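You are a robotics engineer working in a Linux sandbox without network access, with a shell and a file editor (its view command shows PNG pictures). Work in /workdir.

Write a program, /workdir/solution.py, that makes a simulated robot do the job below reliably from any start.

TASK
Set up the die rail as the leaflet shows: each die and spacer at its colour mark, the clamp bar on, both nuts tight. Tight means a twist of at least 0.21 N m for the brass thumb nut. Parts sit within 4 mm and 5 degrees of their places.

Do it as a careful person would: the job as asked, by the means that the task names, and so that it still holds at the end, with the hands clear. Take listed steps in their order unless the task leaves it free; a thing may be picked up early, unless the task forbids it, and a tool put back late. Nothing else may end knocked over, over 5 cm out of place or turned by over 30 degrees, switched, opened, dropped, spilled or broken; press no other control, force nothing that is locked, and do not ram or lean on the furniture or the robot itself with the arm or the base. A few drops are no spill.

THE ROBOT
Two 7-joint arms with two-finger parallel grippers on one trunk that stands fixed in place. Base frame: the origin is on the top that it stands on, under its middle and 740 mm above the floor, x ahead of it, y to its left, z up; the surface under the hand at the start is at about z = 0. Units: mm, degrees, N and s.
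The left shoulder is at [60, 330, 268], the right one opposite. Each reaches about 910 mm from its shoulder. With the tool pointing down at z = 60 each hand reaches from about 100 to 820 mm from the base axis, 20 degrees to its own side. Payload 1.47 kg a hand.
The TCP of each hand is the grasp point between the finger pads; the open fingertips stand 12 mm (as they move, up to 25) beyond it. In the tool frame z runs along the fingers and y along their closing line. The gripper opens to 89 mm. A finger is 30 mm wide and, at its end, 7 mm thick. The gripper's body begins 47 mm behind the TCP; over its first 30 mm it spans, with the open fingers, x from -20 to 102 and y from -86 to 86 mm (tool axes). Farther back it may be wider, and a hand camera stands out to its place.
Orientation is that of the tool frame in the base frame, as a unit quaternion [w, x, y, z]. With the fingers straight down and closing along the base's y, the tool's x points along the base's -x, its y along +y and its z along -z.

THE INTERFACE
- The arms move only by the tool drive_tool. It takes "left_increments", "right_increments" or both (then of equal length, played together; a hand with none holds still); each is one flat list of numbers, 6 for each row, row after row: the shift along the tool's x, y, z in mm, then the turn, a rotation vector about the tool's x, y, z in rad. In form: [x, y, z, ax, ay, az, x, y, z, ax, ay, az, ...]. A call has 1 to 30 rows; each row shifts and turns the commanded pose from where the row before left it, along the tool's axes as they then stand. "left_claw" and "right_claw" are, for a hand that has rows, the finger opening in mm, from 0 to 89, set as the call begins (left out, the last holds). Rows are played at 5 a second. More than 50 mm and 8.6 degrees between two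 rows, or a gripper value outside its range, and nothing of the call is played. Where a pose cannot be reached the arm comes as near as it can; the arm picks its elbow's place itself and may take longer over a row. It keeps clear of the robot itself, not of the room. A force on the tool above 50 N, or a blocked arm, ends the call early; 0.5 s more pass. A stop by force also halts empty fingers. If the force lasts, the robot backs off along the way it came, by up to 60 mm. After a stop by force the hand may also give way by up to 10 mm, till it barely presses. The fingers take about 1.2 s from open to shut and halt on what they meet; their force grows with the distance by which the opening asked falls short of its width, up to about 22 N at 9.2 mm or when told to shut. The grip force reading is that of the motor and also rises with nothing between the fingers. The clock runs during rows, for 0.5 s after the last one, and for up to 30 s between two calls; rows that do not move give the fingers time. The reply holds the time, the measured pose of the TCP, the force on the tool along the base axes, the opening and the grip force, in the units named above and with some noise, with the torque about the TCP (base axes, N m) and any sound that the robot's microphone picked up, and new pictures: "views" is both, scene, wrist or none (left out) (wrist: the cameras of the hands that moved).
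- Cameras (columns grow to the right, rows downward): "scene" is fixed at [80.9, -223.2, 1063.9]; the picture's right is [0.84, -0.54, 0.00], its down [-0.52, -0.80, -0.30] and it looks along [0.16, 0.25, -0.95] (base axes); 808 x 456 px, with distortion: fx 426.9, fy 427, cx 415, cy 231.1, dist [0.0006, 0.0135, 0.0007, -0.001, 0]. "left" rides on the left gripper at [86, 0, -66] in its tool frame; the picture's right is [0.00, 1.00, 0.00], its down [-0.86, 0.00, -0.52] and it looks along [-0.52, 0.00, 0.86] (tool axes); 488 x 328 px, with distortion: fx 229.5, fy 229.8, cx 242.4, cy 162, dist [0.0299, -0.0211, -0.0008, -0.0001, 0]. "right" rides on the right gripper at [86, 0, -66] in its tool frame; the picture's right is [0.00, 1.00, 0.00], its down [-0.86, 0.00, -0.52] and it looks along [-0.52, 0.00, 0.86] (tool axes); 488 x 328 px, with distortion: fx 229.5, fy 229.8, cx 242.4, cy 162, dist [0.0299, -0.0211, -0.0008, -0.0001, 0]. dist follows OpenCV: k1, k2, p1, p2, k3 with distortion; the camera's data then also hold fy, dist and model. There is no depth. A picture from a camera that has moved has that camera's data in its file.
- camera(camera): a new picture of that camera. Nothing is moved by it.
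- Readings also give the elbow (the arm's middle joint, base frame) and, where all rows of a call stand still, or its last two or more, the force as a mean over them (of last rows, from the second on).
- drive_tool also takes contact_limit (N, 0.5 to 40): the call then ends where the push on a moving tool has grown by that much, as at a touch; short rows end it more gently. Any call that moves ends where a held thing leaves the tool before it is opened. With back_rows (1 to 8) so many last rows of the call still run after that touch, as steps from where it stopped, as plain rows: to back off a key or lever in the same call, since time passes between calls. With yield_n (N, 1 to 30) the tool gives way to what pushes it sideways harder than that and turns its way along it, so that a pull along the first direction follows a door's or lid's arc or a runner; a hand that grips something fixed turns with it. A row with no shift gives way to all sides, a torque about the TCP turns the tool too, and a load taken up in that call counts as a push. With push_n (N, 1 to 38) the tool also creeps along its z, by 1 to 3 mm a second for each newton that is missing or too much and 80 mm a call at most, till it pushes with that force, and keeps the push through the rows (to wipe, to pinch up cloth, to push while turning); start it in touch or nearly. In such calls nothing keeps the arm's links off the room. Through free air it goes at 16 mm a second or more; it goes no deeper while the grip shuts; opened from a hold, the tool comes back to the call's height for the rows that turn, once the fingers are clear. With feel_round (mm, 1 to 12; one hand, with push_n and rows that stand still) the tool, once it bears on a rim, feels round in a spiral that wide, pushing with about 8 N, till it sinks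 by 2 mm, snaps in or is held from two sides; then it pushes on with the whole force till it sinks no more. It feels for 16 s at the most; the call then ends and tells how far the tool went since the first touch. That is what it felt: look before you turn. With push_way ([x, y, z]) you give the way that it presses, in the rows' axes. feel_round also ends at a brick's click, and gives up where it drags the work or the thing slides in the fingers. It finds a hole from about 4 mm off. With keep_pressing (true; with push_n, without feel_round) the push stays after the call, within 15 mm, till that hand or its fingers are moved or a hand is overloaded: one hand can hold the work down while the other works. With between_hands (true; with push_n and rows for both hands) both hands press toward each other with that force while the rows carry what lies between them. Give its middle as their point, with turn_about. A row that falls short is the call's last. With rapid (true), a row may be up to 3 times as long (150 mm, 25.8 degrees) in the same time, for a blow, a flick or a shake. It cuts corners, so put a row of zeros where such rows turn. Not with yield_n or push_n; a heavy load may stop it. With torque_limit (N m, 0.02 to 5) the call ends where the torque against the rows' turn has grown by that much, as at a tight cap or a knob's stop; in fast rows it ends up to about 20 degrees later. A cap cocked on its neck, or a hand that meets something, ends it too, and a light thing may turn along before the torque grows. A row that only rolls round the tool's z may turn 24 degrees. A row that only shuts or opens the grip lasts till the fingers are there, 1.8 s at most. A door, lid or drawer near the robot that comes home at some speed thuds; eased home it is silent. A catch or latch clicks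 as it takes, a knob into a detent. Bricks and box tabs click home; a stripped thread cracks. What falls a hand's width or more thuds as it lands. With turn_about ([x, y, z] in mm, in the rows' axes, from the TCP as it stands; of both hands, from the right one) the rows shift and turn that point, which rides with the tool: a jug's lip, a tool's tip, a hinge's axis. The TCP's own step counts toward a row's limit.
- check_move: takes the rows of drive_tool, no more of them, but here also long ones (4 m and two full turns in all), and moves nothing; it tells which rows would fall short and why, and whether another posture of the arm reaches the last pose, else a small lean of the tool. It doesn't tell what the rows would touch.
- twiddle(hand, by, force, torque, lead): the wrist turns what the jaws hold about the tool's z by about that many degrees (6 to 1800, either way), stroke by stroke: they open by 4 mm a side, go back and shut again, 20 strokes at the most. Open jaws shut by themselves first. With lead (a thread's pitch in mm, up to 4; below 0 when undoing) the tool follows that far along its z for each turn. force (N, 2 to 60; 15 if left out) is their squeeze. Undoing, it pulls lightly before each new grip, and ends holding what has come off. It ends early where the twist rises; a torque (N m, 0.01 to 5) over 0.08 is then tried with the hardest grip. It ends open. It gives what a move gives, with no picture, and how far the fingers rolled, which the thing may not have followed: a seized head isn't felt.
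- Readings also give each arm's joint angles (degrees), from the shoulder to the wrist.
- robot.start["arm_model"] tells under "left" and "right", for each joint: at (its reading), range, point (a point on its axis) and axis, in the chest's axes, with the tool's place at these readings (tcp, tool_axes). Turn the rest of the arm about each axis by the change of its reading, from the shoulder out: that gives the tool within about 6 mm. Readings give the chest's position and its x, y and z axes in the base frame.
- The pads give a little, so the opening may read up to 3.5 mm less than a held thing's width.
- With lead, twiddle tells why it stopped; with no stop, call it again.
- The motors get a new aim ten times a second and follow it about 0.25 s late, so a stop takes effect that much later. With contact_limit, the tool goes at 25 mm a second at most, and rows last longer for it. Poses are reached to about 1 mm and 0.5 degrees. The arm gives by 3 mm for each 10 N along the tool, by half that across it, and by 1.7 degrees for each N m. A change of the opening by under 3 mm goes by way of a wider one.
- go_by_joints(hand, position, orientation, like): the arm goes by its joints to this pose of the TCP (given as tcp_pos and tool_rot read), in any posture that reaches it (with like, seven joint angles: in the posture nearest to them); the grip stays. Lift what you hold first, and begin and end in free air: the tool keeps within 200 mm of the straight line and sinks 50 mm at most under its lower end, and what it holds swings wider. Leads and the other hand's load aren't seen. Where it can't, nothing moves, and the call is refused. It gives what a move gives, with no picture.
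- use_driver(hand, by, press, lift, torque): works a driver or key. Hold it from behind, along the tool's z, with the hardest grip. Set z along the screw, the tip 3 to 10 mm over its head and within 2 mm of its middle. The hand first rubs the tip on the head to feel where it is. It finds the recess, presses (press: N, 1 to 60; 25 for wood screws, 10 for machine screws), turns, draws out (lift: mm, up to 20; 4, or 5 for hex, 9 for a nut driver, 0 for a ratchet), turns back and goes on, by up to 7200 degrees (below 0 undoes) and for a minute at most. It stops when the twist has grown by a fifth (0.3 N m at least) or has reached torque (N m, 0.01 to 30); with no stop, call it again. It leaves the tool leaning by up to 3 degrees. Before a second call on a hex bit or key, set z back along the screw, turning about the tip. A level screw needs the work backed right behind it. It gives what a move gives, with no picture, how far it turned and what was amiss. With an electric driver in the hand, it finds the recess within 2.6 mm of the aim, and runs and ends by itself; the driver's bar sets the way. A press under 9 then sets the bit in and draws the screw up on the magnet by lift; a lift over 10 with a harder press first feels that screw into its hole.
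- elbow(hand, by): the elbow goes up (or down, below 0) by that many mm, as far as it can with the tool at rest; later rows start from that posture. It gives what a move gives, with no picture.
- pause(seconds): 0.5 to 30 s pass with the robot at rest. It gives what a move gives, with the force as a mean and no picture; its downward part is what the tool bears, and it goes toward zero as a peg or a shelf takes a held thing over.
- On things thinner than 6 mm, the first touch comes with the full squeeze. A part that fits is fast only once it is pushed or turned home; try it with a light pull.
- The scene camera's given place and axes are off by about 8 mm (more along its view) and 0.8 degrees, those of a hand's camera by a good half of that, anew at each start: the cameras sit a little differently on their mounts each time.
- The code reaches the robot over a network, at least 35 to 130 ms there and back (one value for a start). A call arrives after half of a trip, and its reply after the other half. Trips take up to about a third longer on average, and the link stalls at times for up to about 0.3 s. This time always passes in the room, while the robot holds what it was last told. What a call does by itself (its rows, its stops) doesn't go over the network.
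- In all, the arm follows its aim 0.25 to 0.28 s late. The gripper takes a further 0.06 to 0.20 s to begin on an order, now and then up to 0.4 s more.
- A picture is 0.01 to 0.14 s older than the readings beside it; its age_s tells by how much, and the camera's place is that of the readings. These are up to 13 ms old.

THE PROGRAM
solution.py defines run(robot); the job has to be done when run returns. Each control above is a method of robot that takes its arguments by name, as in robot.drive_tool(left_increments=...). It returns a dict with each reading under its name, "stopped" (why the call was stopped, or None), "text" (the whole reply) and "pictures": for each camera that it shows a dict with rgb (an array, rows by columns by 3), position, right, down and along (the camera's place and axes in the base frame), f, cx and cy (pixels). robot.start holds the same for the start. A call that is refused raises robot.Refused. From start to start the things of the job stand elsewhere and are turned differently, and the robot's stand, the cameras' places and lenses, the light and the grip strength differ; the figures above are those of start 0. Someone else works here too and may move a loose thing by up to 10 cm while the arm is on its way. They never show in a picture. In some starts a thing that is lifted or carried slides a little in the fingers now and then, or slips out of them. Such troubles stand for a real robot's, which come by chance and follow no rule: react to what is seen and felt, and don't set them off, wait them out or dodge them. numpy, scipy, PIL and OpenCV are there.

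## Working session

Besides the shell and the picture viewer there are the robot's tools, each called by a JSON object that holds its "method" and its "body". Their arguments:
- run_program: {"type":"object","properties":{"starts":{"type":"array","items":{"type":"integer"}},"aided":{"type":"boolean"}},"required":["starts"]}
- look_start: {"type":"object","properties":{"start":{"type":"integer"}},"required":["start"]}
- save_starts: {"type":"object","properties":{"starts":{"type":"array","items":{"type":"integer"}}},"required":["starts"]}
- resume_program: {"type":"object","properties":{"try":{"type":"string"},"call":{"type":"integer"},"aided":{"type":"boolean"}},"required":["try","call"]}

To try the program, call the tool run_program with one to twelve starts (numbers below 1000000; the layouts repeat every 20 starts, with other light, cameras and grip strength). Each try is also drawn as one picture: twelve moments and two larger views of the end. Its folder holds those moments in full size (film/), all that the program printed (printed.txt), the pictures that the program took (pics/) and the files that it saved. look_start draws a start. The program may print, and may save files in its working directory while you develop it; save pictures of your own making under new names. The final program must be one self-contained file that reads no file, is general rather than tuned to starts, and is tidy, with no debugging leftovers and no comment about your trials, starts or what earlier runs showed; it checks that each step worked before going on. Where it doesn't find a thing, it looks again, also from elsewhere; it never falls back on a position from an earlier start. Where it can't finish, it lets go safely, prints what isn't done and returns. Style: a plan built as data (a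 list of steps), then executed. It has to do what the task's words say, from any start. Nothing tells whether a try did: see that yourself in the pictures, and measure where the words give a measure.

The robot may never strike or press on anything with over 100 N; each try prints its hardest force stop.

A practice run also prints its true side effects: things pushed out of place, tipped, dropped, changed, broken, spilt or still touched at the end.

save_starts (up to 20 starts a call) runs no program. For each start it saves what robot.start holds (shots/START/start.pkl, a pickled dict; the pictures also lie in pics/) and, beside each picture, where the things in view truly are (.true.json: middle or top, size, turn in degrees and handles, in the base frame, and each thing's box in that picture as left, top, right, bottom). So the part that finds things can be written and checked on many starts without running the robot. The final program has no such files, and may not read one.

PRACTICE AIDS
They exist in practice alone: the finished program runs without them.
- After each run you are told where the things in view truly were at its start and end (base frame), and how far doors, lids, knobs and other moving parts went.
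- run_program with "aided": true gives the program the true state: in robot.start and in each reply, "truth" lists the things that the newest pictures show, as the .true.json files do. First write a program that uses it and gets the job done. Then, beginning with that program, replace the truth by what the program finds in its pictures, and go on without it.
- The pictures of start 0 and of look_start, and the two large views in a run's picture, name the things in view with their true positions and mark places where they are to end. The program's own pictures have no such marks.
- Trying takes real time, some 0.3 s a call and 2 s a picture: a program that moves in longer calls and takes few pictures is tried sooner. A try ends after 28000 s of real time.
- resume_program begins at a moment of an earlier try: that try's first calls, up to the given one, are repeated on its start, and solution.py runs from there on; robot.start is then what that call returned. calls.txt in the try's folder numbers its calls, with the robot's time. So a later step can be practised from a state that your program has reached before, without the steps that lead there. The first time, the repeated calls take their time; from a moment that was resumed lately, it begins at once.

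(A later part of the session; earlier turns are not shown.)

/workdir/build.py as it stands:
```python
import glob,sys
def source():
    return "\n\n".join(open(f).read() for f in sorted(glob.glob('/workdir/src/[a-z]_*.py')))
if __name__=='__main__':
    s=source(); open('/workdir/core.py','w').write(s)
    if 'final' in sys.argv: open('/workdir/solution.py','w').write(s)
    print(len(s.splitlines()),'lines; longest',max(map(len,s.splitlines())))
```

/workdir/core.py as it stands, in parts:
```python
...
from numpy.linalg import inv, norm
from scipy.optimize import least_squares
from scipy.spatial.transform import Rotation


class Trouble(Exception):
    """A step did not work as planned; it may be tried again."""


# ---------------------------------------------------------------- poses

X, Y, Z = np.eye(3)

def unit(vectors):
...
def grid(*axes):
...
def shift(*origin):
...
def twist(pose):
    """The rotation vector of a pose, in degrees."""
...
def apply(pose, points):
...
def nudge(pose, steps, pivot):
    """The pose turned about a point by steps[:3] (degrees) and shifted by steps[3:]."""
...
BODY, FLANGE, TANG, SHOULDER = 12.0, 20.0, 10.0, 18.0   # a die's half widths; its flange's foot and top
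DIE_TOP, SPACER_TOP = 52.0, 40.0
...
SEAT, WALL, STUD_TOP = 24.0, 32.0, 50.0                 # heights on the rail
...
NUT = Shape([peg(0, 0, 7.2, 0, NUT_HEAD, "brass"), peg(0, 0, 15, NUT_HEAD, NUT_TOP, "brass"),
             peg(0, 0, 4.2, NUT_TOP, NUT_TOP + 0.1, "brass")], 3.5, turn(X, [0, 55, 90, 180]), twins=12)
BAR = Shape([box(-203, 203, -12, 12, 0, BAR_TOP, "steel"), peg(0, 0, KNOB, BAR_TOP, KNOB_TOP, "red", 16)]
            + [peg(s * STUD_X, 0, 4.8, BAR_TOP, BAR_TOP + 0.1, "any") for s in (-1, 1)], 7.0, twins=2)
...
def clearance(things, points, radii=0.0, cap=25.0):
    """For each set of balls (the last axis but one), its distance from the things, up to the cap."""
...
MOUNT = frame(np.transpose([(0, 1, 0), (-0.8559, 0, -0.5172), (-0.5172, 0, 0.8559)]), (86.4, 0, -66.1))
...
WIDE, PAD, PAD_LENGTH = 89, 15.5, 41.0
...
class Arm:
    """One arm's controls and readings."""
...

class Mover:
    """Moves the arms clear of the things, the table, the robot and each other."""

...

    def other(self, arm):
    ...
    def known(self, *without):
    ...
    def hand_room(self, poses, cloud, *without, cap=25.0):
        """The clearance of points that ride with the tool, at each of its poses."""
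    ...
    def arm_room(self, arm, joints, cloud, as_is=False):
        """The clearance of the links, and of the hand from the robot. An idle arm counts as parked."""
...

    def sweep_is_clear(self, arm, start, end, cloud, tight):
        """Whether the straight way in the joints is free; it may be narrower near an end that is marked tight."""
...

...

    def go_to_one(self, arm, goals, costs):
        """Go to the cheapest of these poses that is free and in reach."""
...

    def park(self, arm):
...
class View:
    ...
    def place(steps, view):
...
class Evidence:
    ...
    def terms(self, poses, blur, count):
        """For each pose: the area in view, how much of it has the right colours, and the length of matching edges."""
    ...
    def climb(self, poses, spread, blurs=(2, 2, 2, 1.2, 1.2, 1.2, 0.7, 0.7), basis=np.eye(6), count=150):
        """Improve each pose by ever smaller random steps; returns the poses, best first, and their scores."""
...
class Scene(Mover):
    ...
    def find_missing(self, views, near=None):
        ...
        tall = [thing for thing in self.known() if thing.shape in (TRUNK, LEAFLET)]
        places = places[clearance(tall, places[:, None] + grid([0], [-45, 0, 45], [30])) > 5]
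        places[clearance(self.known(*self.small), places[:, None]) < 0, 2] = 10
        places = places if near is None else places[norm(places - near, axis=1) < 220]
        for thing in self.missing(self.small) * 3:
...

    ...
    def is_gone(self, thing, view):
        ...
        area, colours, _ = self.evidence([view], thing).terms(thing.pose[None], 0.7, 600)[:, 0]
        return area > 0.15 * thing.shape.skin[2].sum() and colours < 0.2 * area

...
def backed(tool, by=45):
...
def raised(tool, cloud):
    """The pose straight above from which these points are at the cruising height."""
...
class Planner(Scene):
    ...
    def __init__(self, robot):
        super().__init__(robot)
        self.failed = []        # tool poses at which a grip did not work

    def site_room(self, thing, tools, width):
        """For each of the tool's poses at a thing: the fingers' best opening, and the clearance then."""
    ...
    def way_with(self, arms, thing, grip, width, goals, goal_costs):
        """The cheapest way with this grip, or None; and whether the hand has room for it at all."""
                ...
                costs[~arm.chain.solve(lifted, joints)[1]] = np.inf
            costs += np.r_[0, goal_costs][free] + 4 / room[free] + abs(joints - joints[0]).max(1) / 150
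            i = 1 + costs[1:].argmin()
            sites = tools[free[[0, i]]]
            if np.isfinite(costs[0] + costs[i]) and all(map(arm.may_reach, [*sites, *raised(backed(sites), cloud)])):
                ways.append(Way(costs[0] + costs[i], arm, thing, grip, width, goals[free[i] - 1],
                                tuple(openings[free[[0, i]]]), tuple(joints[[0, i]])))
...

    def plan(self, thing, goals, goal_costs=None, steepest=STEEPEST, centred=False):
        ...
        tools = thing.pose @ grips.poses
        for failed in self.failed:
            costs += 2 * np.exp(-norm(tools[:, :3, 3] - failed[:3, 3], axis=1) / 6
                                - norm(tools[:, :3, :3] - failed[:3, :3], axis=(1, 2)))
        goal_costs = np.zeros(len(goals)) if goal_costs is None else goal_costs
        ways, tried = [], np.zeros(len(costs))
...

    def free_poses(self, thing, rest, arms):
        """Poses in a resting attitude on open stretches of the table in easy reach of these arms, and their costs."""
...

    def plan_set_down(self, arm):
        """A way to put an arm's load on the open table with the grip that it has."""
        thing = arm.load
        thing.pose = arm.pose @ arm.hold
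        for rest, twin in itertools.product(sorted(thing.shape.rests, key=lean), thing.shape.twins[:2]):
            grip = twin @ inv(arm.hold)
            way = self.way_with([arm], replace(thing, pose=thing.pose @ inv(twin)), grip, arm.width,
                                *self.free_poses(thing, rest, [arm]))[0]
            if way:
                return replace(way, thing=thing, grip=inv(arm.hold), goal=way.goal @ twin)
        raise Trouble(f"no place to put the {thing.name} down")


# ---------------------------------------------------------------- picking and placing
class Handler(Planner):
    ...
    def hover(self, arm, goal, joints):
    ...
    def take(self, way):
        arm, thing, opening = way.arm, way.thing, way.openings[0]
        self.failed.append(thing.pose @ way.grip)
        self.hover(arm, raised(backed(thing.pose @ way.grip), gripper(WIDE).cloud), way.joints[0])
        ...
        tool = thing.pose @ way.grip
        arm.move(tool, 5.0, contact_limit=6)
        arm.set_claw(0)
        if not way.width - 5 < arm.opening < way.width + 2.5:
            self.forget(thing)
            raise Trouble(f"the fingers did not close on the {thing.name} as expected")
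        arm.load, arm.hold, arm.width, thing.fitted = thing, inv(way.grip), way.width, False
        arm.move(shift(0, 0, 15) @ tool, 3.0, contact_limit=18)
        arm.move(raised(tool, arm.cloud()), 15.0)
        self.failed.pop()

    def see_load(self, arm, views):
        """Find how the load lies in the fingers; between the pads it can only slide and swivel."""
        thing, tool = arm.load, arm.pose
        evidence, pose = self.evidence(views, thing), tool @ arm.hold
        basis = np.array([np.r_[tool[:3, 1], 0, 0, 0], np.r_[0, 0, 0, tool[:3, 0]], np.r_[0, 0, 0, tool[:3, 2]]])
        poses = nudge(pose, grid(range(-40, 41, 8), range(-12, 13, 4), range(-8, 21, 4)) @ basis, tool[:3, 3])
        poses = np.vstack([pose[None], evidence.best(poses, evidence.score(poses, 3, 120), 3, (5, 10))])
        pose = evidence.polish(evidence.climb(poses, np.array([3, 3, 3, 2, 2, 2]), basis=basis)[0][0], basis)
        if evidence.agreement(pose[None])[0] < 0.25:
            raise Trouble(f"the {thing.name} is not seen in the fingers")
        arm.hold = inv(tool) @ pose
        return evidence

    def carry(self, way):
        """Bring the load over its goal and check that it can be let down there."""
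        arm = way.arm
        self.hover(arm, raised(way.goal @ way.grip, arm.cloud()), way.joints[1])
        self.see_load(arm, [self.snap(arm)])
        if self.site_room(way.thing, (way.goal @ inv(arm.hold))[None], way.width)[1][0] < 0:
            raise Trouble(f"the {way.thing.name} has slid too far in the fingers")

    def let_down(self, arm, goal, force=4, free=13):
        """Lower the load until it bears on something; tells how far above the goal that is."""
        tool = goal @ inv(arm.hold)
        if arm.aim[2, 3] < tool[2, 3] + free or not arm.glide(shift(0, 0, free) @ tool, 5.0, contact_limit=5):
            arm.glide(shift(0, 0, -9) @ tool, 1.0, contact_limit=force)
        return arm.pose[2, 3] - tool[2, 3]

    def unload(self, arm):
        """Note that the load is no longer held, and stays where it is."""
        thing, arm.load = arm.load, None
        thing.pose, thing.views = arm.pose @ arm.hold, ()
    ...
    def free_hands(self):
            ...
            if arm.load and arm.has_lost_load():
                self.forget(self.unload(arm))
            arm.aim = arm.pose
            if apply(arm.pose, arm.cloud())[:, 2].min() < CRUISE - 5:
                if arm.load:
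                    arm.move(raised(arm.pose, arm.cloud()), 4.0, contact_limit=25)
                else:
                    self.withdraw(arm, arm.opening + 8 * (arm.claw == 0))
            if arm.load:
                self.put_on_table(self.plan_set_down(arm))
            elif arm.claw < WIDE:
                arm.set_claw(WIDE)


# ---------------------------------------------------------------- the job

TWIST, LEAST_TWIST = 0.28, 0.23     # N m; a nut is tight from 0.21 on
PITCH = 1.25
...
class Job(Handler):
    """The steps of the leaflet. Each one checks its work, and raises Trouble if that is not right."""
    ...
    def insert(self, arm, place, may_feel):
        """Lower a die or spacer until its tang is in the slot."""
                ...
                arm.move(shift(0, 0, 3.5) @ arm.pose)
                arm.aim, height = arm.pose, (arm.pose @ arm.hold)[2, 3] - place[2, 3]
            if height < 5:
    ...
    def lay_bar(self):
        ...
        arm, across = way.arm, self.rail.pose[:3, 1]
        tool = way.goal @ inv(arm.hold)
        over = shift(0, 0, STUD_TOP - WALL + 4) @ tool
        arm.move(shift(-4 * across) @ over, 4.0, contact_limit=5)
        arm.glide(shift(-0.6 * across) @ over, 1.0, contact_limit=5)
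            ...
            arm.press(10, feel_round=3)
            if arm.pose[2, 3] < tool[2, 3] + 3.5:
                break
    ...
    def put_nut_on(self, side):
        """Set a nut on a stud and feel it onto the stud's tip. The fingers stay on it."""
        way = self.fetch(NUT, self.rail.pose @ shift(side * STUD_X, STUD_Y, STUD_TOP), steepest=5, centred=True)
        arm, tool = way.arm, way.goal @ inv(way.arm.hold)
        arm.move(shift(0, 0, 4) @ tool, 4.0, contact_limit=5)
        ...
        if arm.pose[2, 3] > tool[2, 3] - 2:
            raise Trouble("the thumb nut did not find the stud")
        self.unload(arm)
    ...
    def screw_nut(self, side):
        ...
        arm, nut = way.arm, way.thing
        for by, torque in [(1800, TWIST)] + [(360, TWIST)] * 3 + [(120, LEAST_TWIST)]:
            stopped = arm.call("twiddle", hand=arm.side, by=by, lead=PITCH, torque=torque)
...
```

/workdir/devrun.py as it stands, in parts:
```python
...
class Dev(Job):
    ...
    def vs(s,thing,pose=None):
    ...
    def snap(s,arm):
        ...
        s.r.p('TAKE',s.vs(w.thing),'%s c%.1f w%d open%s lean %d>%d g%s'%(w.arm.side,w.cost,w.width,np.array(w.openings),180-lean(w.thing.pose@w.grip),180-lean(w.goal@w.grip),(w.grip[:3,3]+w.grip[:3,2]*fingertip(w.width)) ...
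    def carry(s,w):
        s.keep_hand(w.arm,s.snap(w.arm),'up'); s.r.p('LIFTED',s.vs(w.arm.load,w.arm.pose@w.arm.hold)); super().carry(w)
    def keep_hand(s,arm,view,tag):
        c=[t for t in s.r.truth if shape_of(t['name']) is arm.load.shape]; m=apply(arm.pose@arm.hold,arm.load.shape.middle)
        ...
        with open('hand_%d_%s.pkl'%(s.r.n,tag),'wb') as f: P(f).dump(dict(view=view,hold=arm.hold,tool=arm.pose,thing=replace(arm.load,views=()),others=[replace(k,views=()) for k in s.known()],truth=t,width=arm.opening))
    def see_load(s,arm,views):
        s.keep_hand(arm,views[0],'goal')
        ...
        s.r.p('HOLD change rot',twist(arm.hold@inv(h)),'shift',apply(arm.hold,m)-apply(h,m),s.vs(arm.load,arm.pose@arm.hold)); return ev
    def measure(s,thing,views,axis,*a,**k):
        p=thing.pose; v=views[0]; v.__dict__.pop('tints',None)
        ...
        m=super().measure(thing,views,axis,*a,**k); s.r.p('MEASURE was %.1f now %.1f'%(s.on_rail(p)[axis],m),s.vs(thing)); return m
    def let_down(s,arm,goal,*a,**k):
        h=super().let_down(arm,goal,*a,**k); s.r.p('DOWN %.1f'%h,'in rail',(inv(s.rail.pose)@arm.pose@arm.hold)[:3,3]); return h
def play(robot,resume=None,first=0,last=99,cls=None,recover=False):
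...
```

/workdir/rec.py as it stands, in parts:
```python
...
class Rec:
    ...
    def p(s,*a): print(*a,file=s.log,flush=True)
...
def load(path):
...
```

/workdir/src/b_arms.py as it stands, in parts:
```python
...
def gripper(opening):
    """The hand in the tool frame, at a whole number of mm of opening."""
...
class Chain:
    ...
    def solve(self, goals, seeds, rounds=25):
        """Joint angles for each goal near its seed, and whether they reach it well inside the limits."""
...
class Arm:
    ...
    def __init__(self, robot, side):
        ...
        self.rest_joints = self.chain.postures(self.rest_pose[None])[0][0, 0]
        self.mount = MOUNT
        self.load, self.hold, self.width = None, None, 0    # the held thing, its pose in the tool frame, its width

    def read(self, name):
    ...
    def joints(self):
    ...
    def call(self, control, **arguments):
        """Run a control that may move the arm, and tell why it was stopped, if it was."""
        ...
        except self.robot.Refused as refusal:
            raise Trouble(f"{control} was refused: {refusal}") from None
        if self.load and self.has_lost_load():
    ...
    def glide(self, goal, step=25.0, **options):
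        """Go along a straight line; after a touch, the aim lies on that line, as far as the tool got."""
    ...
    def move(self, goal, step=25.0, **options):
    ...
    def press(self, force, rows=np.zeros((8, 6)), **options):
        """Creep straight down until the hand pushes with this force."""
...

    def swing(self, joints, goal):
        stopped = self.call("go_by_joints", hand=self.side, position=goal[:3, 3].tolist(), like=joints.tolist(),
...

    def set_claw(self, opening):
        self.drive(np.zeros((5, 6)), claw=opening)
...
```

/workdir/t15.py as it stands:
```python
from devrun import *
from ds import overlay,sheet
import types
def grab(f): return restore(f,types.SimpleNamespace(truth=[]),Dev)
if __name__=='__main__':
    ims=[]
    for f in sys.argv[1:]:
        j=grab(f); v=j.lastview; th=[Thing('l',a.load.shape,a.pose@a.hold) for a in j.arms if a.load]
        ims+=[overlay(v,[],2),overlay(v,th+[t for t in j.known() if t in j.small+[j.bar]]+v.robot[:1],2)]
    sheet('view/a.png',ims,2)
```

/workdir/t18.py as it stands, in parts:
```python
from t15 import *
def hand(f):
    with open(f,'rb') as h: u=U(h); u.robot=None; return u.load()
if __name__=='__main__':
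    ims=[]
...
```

View /workdir/view/a.png

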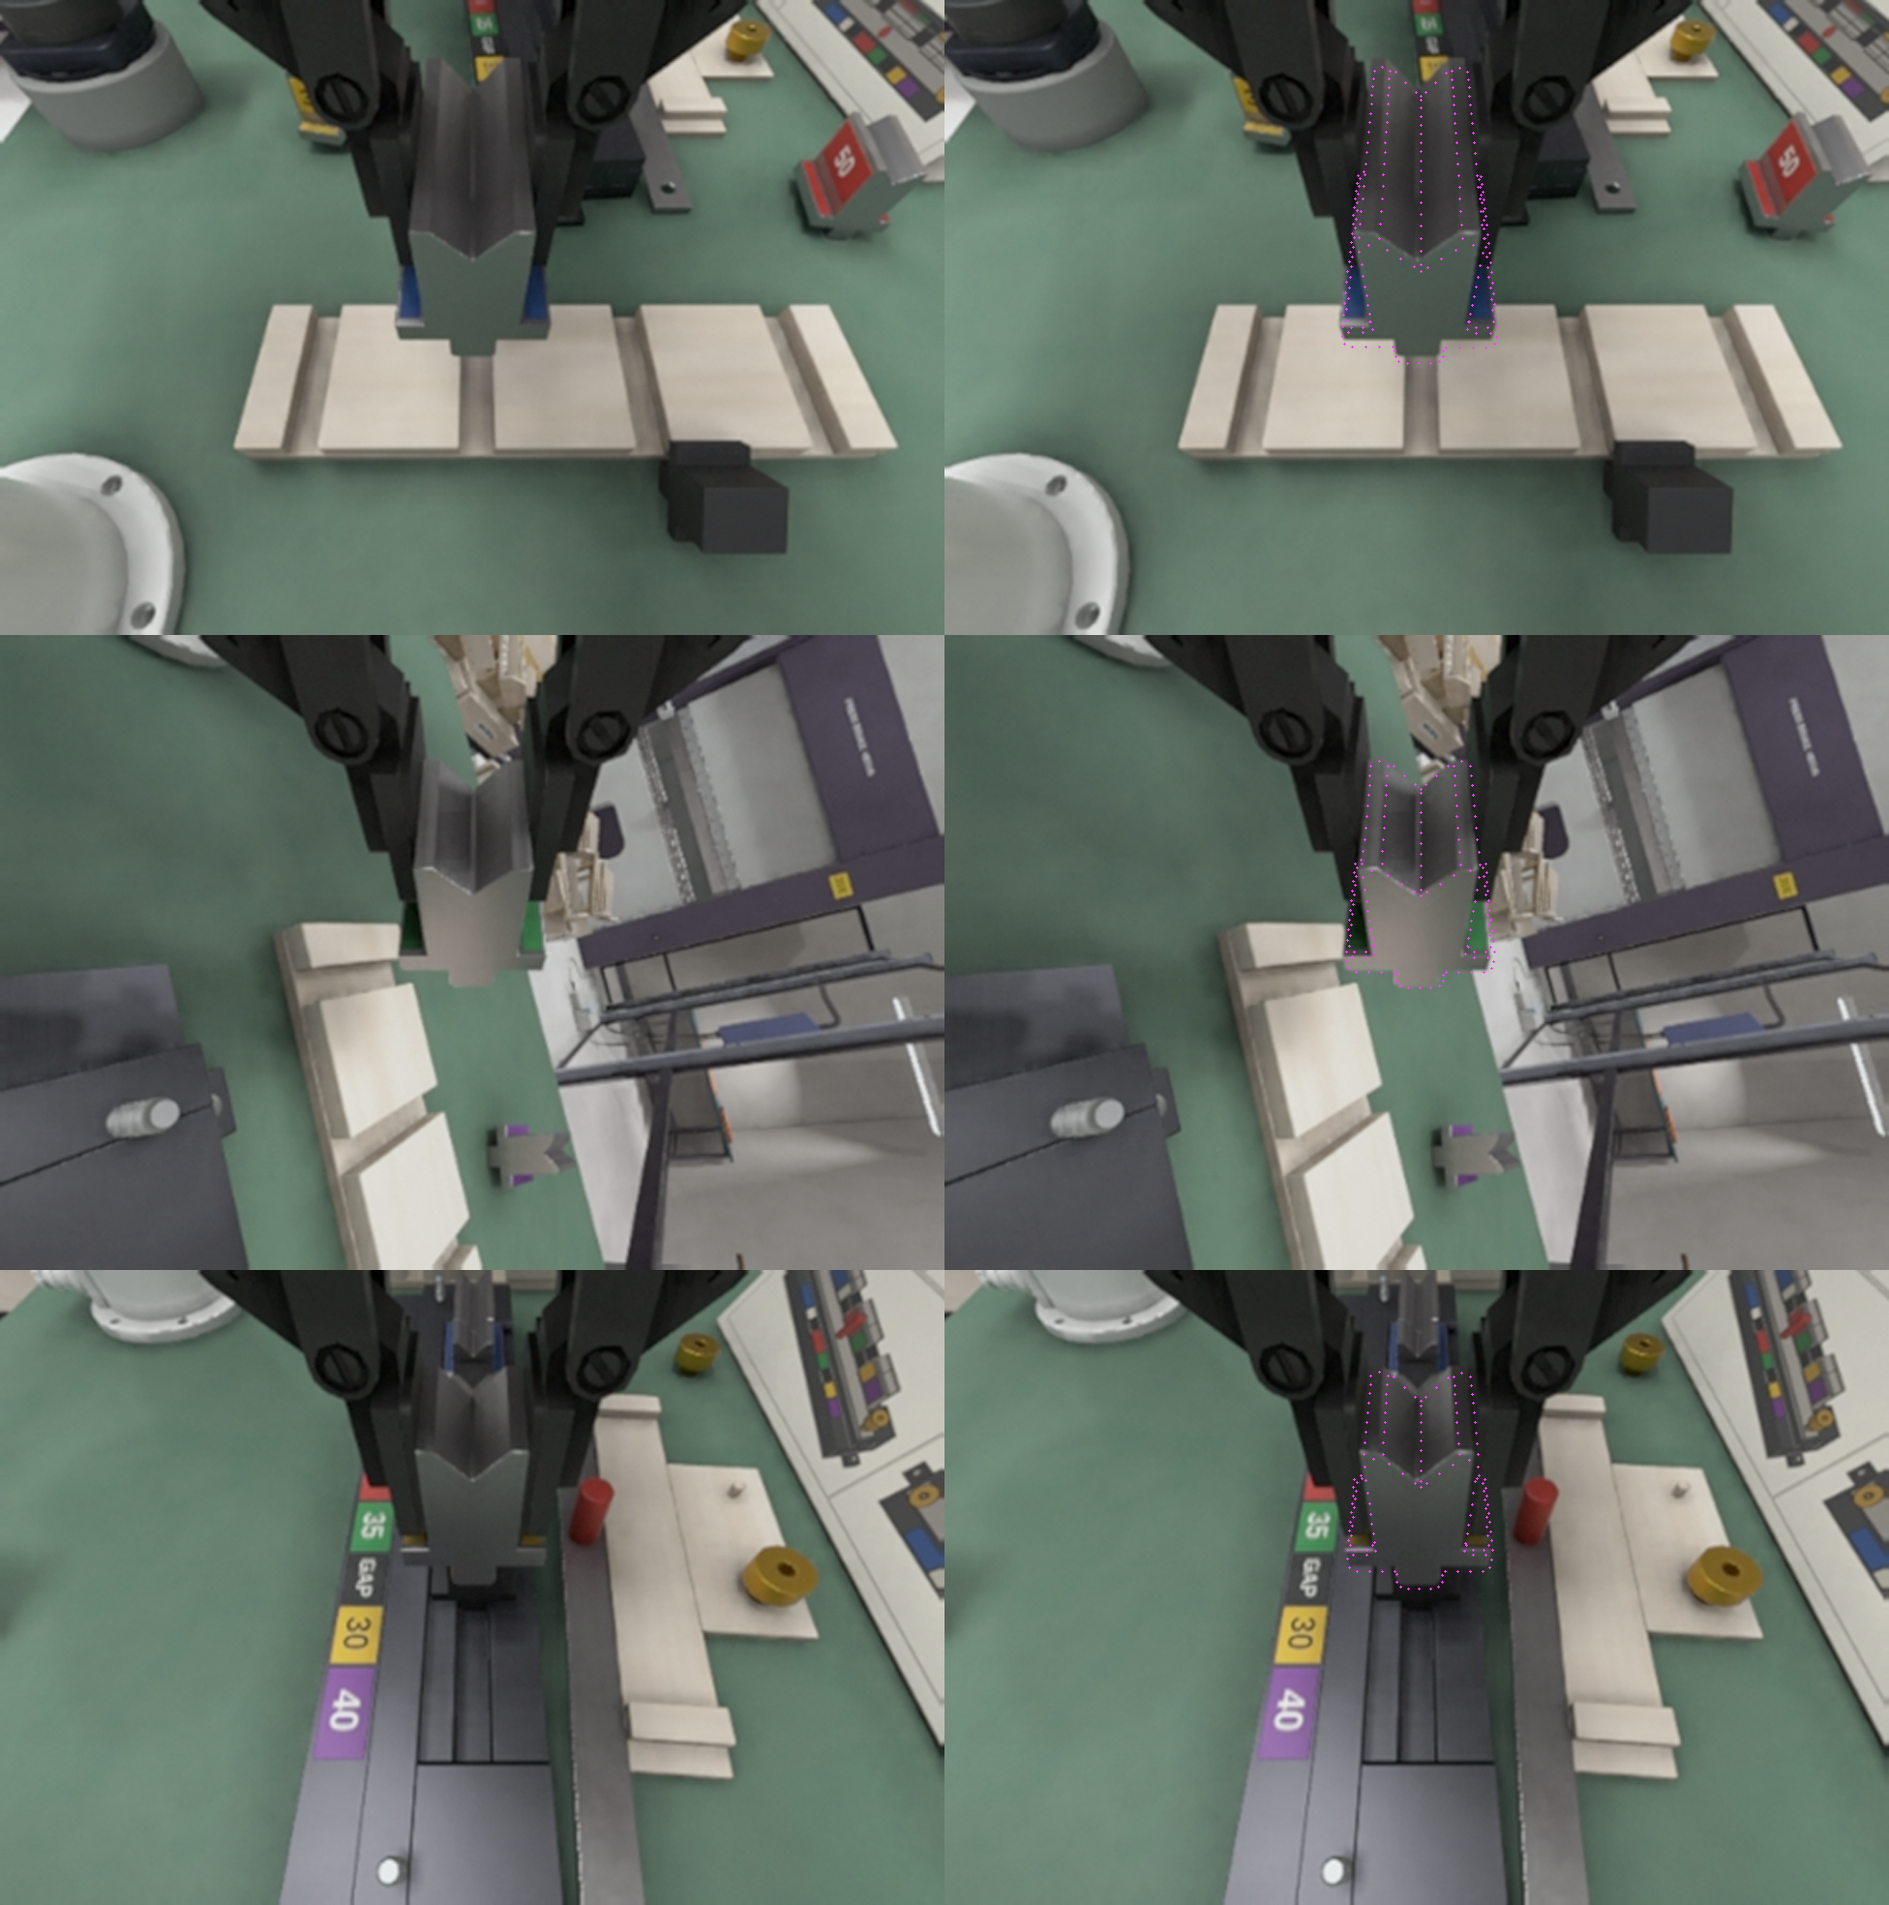

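```bash
cd /workdir; cat > ed.py <<'E'
def sub(f,a,b):
    f='/workdir/'+f; s=open(f).read(); assert s.count(a)==1,(f,a,s.count(a)); open(f,'w').write(s.replace(a,b))
def between(f,a,b,new):
    f='/workdir/'+f; s=open(f).read(); assert s.count(a)==1,(f,a,s.count(a)); i=s.index(a); j=s.index(b,i+len(a)) if b else len(s); open(f,'w').write(s[:i]+new+s[j:])
A,B,C,D,E,F,G,H,I=['src/%s.py'%n for n in 'a_shapes b_arms c_motion d_views e_match f_scene g_grips h_hands i_job'.split()]
E
python3 - <<'X'
from ed import *
sub(A,'from scipy.optimize import least_squares\n','from scipy.optimize import least_squares\nfrom scipy.sparse.csgraph import dijkstra\n')
sub(A,'''    """A step did not work as planned; it may be tried again."""
''','''    """A step did not work as planned; it may be tried again."""


class Refusal(Trouble):
    """The robot did not accept a call, and nothing moved."""
''')
sub(B,'raise Trouble(f"{control} was refused','raise Refusal(f"{control} was refused')
between(B,'    def swing(self','    def set_claw','''    def swing(self, joints, goal, splits=3):
        """Go straight in the joints. With a load, a swing that is refused as a whole is made in parts."""
        self.trail.append(self.joints)
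        try:
            stopped = self.call("go_by_joints", hand=self.side, position=goal[:3, 3].tolist(), like=joints.tolist(),
                                orientation=Rotation.from_matrix(goal[:3, :3]).as_quat(scalar_first=True).tolist())
        except Refusal:
            if not (self.load and splits):
                raise
            halfway = (self.joints + joints) / 2
            self.swing(halfway, self.chain.tool(halfway), splits - 1)
            self.swing(joints, goal, splits - 1)
            return
        self.aim = self.pose if stopped else goal
        if stopped:
            raise Trouble(f"the arm was stopped on its way: {stopped}")

''')
sub(B,'''        self.mount = MOUNT
''','''        self.mount = MOUNT
        self.trail = []                                     # the joint angles at which its swings began
''')
sub(C,'''class Mover:''','''DETOURS = np.array([(0, 0, 70), (-40, 0, 160), (90, 0, 60), (-170, 0, 90), (30, 130, 110), (30, -130, 110)])


class Mover:''')
between(C,'    def sweep_is_clear','    def go_to_one','''    def sweep_is_clear(self, arm, start, end, cloud):
        """Whether the straight way in the joints is free; near its ends it may be as narrow as they are."""
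        path = np.linspace(start, end, 3 + int(abs(end - start).max() / 3))
        tools = arm.chain.tool(path)
        places = tools[:, :3, 3]
        if (norm(np.cross(places - places[0], unit(places[-1] - places[0])), axis=1).max() > 150
                or places[:, 2].min() < places[[0, -1], 2].min() - 35):
            return False
        for room, wanted in (self.hand_room(tools, cloud), 20), (self.arm_room(arm, path, cloud, as_is=True), 8):
            for i in 0, -1:
                wanted = np.minimum(wanted, room[i] - 1.5 + 0.08 * norm(places - places[i], axis=1))
            if (room < wanted).any():
                return False
        return True

    def detour(self, arm, joints, cloud):
        """The joint angles to pass on the shortest free way round, through higher, nearer or earlier poses."""
        seeds = np.repeat([*np.linspace(arm.joints, joints, 4), arm.rest_joints], len(DETOURS), 0)
        vias, valid = arm.chain.solve(shift(np.resize(DETOURS, (len(seeds), 3))) @ arm.chain.tool(seeds), seeds)
        vias = np.array([*vias[valid], *arm.trail[-4:], arm.rest_joints])
        free = (self.hand_room(arm.chain.tool(vias), cloud) > 14) & (self.arm_room(arm, vias, cloud, as_is=True) > 6)
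        stops = np.array([arm.joints, joints, *vias[free]])
        lengths = 40 + norm(stops[:, None] - stops, axis=-1)
        is_clear = lru_cache(None)(lambda a, b: self.sweep_is_clear(arm, stops[a], stops[b], cloud))
        while (towards_goal := dijkstra(lengths, indices=1, return_predecessors=True)[1])[0] >= 0:
            route = [0]
            while route[-1] != 1:
                route.append(towards_goal[route[-1]])
            blocked = next((leg for leg in itertools.pairwise(route) if not is_clear(*sorted(leg))), None)
            if not blocked:
                return stops[route[1:-1]]
            lengths[blocked] = lengths[blocked[::-1]] = np.inf
        raise Trouble(f"no clear way for the {arm.side} arm")

    def travel(self, arm, goal, joints):
        """Go to a pose in free air, once the other arm is out of the way."""
        if not self.other(arm).load and joints is not arm.rest_joints:
            self.park(self.other(arm))
        cloud = arm.cloud()
        if not self.sweep_is_clear(arm, arm.joints, joints, cloud):
            for via in self.detour(arm, joints, cloud):
                arm.swing(via, arm.chain.tool(via))
        arm.swing(joints, goal)

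''')
sub(F,'colours < 0.2 * area','colours < -0.05 * area')
sub(F,'''        places = places[clearance(tall, places[:, None] + grid([0], [-45, 0, 45], [30])) > 5]
        places[clearance(self.known(*self.small), places[:, None]) < 0, 2] = 10
''','''        places = places[(clearance(tall, places[:, None] + grid([0], [-45, 0, 45], [30])) > 5) & (places[:, 0] > 40)]
        bases = [thing for thing in self.known() if thing.fitted or thing not in self.small]
        for inside, top in (4, 10), (22, SEAT), (50, SEAT - TANG + DIE_TOP):
            places[clearance(bases, places[:, None] * (1, 1, 0) + inside * Z) < 0, 2] = top
''')
sub(G,"self.failed = []        # tool poses at which a grip did not work","self.failed = []        # arms, and poses of their tools, where a try did not work")
sub(G,'''            costs += np.r_[0, goal_costs][free] + 4 / room[free] + abs(joints - joints[0]).max(1) / 150
''','''            costs += np.r_[0, goal_costs][free] + 4 / room[free] + abs(joints - joints[0]).max(1) / 150
            for culprit, failed in self.failed:
                unlike = abs(tools[free] - failed)
                costs += (1 + (culprit is arm)) * np.exp(-unlike[:, :3, 3].max(1) / 30 - unlike[:, :3, :3].max((1, 2)))
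''')
between(G,"        for failed in self.failed:\n            costs += 2","        goal_costs = np.zeros","")
between(G,'    def plan_set_down',None,'''    def plan_set_down(self, arm):
        """A way to put an arm's load down with the grip that it has: the bar where it was, a part on the open table."""
        thing = arm.load
        choices = [(self.taken_from[None], np.zeros(1))] if thing is self.bar else [
            (poses @ twin, costs) for rest in sorted(thing.shape.rests, key=lean)
            for poses, costs in [self.free_poses(thing, rest, [arm])] for twin in thing.shape.twins[:2]]
        thing.pose = arm.pose @ arm.hold
        for goals, costs in choices:
            way = self.way_with([arm], thing, inv(arm.hold), arm.width, goals, costs)[0]
            if way:
                return way
        raise Trouble(f"no place to put the {thing.name} down")
''')
sub(G,'''where a try did not work
''','''where a try did not work
        self.taken_from = None  # the pose of the last thing that was picked up
''')
sub(H,'self.failed.append(thing.pose @ way.grip)','self.failed.append((arm, thing.pose @ way.grip))')
sub(H,'''        arm.move(tool, 5.0, contact_limit=6)
        arm.set_claw(0)
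''','''        arm.move(tool, 5.0, contact_limit=6)
        missed_by = apply(inv(tool), arm.pose[:3, 3]) * (1, 0, 1)
        arm.set_claw(0)
''')
sub(H,'''        arm.load, arm.hold, arm.width, thing.fitted = thing, inv(way.grip), way.width, False
''','''        arm.load, arm.hold, arm.width = thing, shift(-missed_by) @ inv(way.grip), way.width
        thing.fitted, self.taken_from = False, thing.pose
''')
between(H,'        self.failed.pop()\n','    def let_down','''        self.failed.pop()
        self.see_load(arm)

    def see_load(self, arm):
        """Look how the load lies in the fingers. Between the pads it can only swivel and slide, most likely down."""
        thing, tool = arm.load, arm.pose
        evidence, pose = self.evidence([self.snap(arm)], thing), tool @ arm.hold
        closing, pads = tool[:3, 1], apply(tool, 15 * Z)
        sideways = unit(np.cross(Z, closing))
        basis = np.array([[*closing, 0, 0, 0], [0, 0, 0, *sideways], [0, 0, 0, *np.cross(sideways, closing)]])
        best = np.zeros(3)
        for blur, steps in ((1.2, grid(range(-24, 25, 4), range(-8, 9, 2), range(-3, 17))),
                            (0.7, grid(range(-3, 4), np.linspace(-1.5, 1.5, 7), np.linspace(-1.2, 1.2, 9)))):
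            steps += best
            _, colours, edges = evidence.terms(nudge(pose, steps @ basis, pads), blur, 400)
            best = steps[((3 * edges + 0.5 * colours) * np.exp(-abs(steps) @ (0.02, 0.06, 0.01))).argmax()]
        if (abs(best) > (3, 2, 2)).any():
            pose = nudge(pose, best @ basis, pads)
        if thing is self.bar:
            pose = evidence.climb(pose[None], np.full(6, 2.0), basis=np.r_[pose[:3, 2], 0, 0, 0][None])[0][0]
        arm.hold = inv(tool) @ pose

    def carry(self, way):
        """Bring the load over its goal and check that it can be let down there."""
        arm = way.arm
        self.failed.append((arm, way.goal @ way.grip))
        self.hover(arm, raised(way.goal @ inv(arm.hold), arm.cloud()), way.joints[1])
        self.failed.pop()
        self.see_load(arm)
        if self.site_room(way.thing, (way.goal @ inv(arm.hold))[None], way.width)[1][0] < 0:
            raise Trouble(f"the {way.thing.name} has slid too far in the fingers")

''')
sub(H,'''        return arm.pose[2, 3] - tool[2, 3]
''','''        if arm.pose[2, 3] > tool[2, 3] + 3.5:
            self.see_load(arm)
        return (arm.pose @ arm.hold)[2, 3] - goal[2, 3]
''')
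between(I,'        self.unload(arm)\n','        for by, torque in','''        self.unload(arm)
        way.thing.pose, way.thing.fitted = shift(0, 0, -4) @ way.goal, True
        self.nuts[side] = way

    def screw_nut(self, side):
        """Run a nut down until the wrist feels the twist, and look whether it sits on the bar."""
        if side in self.nuts and self.nuts[side].thing.fitted:
            way = self.nuts[side]
            tool = way.thing.pose @ way.grip
            self.hover(way.arm, raised(backed(tool), gripper(WIDE).cloud), way.joints[1])
            way.arm.move(tool, 4.0, claw=way.openings[1], contact_limit=6)
        else:
            self.put_nut_on(side)
        way = self.nuts[side]
        arm, nut = way.arm, way.thing
''')
between('devrun.py','    def carry(s,w):','    def keep_hand','')
between('devrun.py','    def see_load(s','    def measure(s','''    def see_load(s,arm):
        h=arm.hold; super().see_load(arm); h2=arm.hold; arm.hold=h; s.keep_hand(arm,s.lastview,'x'); arm.hold=h2; m=arm.load.shape.middle
        ch=norm(h-h2)>1e-6
        s.r.p('SLID rot %s shift %s'%(twist(h2@inv(h)),apply(h2,m)-apply(h,m)) if ch else 'held',s.vs(arm.load,arm.pose@arm.hold))
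''')
X
python3 build.py; cat > solution.py <<'E'
import sys; sys.path.insert(0,'/workdir')
from devrun import *
def run(robot): play(robot)
E
export OMP_NUM_THREADS=1 OPENBLAS_NUM_THREADS=1; cat > t19.py <<'E'
from t18 import *
import time
Arm.may_reach=lambda s,g:True
j=grab('runs/022_start3/fail10_356.pkl'); L,R=j.arms; L.trail=[];R.trail=[]
j.failed=[]
t=time.time(); print(j.detour(R,np.array([52.39,62.44,0,41.34,0,76.21,5.68]),R.cloud()),time.time()-t)
j=grab('runs/022_start2/fail3_196.pkl'); L,R=j.arms; L.trail=[];R.trail=[]
t=time.time()
try: print(j.detour(R,R.rest_joints,R.cloud()),time.time()-t)
except Trouble as e: print(e,time.time()-t)
for f in glob.glob('runs/*/hand_*'):
    d=hand(f)
    if d['thing'].shape in(BAR,NUT) or '289' in f:
        j.things=d['others']; j.snap=lambda a:d['view']; a=types.SimpleNamespace(load=d['thing'],pose=d['tool'],hold=shift(0,0,-5*('289' not in f))@d['hold']); j.bar=d['thing'] if d['thing'].shape is BAR else None
        j.known=lambda *w:d['others']
        t=time.time(); Job.see_load(j,a); m=a.load.shape.middle; print(f,twist(a.hold@inv(d['hold'])),apply(a.hold,m)-apply(d['hold'],m),time.time()-t)
E
python3 t19.py
```

```text
1746 lines; longest 120
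[[ 20.68  37.09   0.2   39.61   0.03 103.32   6.43]] 0.4315314292907715
[[156.96 -61.76   3.31 154.29  -5.15  91.2  -66.42]
 [ 24.92 -50.18   1.18 134.74  -2.14  96.24 -15.56]] 1.1890685558319092
runs/022_start3/hand_289_goal.pkl [-0. -0.  0.] [-0.   0.   3.4] 1.3555755615234375
runs/022_start3/hand_306_up.pkl [0.   0.   0.17] [0.03 0.   1.3 ] 0.7553799152374268
runs/022_start3/hand_308_goal.pkl [ 0.   -0.    0.23] [-0.  0.  1.] 0.2906494140625
runs/018_start0/hand_267_goal.pkl [ 0. -0.  0.] [-0.01 -0.   -0.3 ] 0.6178073883056641
runs/018_start0/hand_249_goal.pkl [-0.   -0.   -0.28] [-0.  -0.  -0.7] 0.36496710777282715
runs/018_start0/hand_270_on.pkl [-0. -0. -0.] [-0.07 -0.   -1.  ] 0.21371102333068848
runs/016_start0/hand_251_beside.pkl [ 0.    0.   -0.01] [ 0.01 -0.   -2.6 ] 0.384596586227417
runs/016_start0/hand_249_goal.pkl [ 0.    0.   -0.02] [ 0.01 -0.   -1.7 ] 0.35716772079467773
runs/016_start0/hand_254_down.pkl [ 0.01 -4.   -0.36] [ 0.41  0.   -2.24] 0.30304574966430664
```

```bash
cd /workdir; grep -h "push_n" runs/01[6-9]*/log.txt runs/022*/log.txt | cut -c1-700 | tail -8; python3 - <<'X'
from ed import *
between(H,'    def let_down','    def unload','''    def height_over(self, arm, goal, usual):
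        """How high the load is over a goal. If that is more than usual, the load may have slid and is looked at."""
        if (arm.pose @ arm.hold - goal)[2, 3] > usual:
            self.see_load(arm)
        return (arm.pose @ arm.hold - goal)[2, 3]

    def let_down(self, arm, goal, force=4, free=13):
        """Lower the load until it bears on something; tells how far above the goal that is."""
        tool = goal @ inv(arm.hold)
        if arm.aim[2, 3] < tool[2, 3] + free or not arm.glide(shift(0, 0, free) @ tool, 5.0, contact_limit=5):
            arm.glide(shift(0, 0, -9) @ tool, 1.0, contact_limit=force)
        return self.height_over(arm, goal, 3.5)

''')
sub(I,'arm.aim, height = arm.pose, (arm.pose @ arm.hold)[2, 3] - place[2, 3]','arm.aim, height = arm.pose, self.height_over(arm, place, 5)')
sub(I,'''        tool = way.goal @ inv(arm.hold)
        over = shift(0, 0, STUD_TOP - WALL + 4) @ tool
''','''        over = shift(0, 0, STUD_TOP - WALL + 5) @ way.goal @ inv(arm.hold)
''')
sub(I,'if arm.pose[2, 3] < tool[2, 3] + 3.5:','if self.height_over(arm, way.goal, 4) < 5.5:')
between(I,'        arm, tool = way.arm, way.goal @ inv(way.arm.hold)','            raise Trouble("the thumb nut did not find','''        arm = way.arm
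        arm.glide(shift(0, 0, 5) @ way.goal @ inv(arm.hold), 4.0, contact_limit=4)
        arm.press(8, feel_round=3)
        if self.height_over(arm, way.goal, -1.5) > -1.5:
''')
X
python3 build.py
```

```text
  273 t713 [0.0+6.7] drive r right=[-0.0, 0.0, 0.0, 0.0, -0.0, 0.0] push_n=7 push_way=[1.2246467991473463e-16, 2.1213185590613145e-46, 0.9999999999999778] -> [292.3, -9.1, 65.2] F[1.9, 2.2, 1.8] w18.1 g21.4   t: 713.1
  276 t728 [0.0+10.1] drive r right=[0.0, 0.0, 0.0, 0.0, 0.0, 0.0] push_n=10 push_way=[1.2246467991473463e-16, 2.1213185590613145e-46, 0.9999999999999778] feel_round=3 -> [294.0, -10.9, 65.0] F[0.7, 1.9, -4.0] w18.1 g21.9  stopped in row 8 (right hand): it sank and bears again, or is held from two sides; the commanded pose is now the measured one t: 727.9
  279 t739 [0.0+6.1] drive r right=[-0.0, 0.0, 0.0, 0.0, -0.0, 0.0] push_n=7 push_way=[1.2246467991473463e-16, 2.1213185590613145e-46, 0.9999999999999778] -> [292.4, -9.0, 65.3] F[-0.5, -1.1, 2.6] w18.1 g22.1   t: 739.4
  282 t751 [0.0+5.5] drive r right=[0.0, 0.0, 0.0, 0.0, 0.0, 0.0] push_n=10 push_way=[1.2246467991473463e-16, 2.1213185590613145e-46, 0.9999999999999778] feel_round=3 -> [293.6, -9.4, 65.8] F[-0.2, 0.3, -4.9] w18.1 g21.5  stopped in row 8 (right hand): it sank and bears again, or is held from two sides; the commanded pose is now the measured one t: 750.9
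  285 t763 [0.0+5.8] drive r right=[-0.0, 0.0, 0.0, -0.0, -0.0, 0.0] push_n=7 push_way=[1.2246467991473463e-16, 2.1213185590613145e-46, 0.9999999999999778] -> [292.7, -8.7, 65.7] F[0.3, -3.7, 2.1] w18.1 g21.6   t: 762.6
  252 t633 [0.0+6.4] drive r right=[0.0, 0.0, 0.0, 0.0, 0.0, 0.0] push_n=10 push_way=[1.2246467991473463e-16, 2.1213185590613145e-46, 0.9999999999999778] feel_round=3 -> [295.2, -9.7, 67.5] F[0.6, 0.7, -4.8] w18.2 g22.1  stopped in row 8 (right hand): it sank and bears again, or is held from two sides; the commanded pose is now the measured one t: 633.4
  269 t680 [0.0+7.7] drive l left=[0.0, 0.0, 0.0, 0.0, 0.0, 0.0] push_n=8 push_way=[1.2246467991473463e-16, 4.413505346019484e-47, 0.9999999999999778] feel_round=3 -> [299.4, -197.2, 80.0] F[0.4, -0.8, -0.3] w27.5 g22.0  stopped in row 8 (left hand): it sank and bears again, or is held from two sides; the commanded pose is now the measured one t: 680.5
  311 t683 [0.0+4.5] drive l left=[0.0, 0.0, 0.0, 0.0, 0.0, 0.0] push_n=10 push_way=[1.2246467991473463e-16, 2.1213185590613145e-46, 0.9999999999999778] feel_round=3 -> [292.2, 90.0, 67.6] F[0.1, 0.0, -4.2] w18.1 g26.1  stopped in row 8 (left hand): it sank and bears again, or is held from two sides; the commanded pose is now the measured one t: 682.7
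1749 lines; longest 120
```

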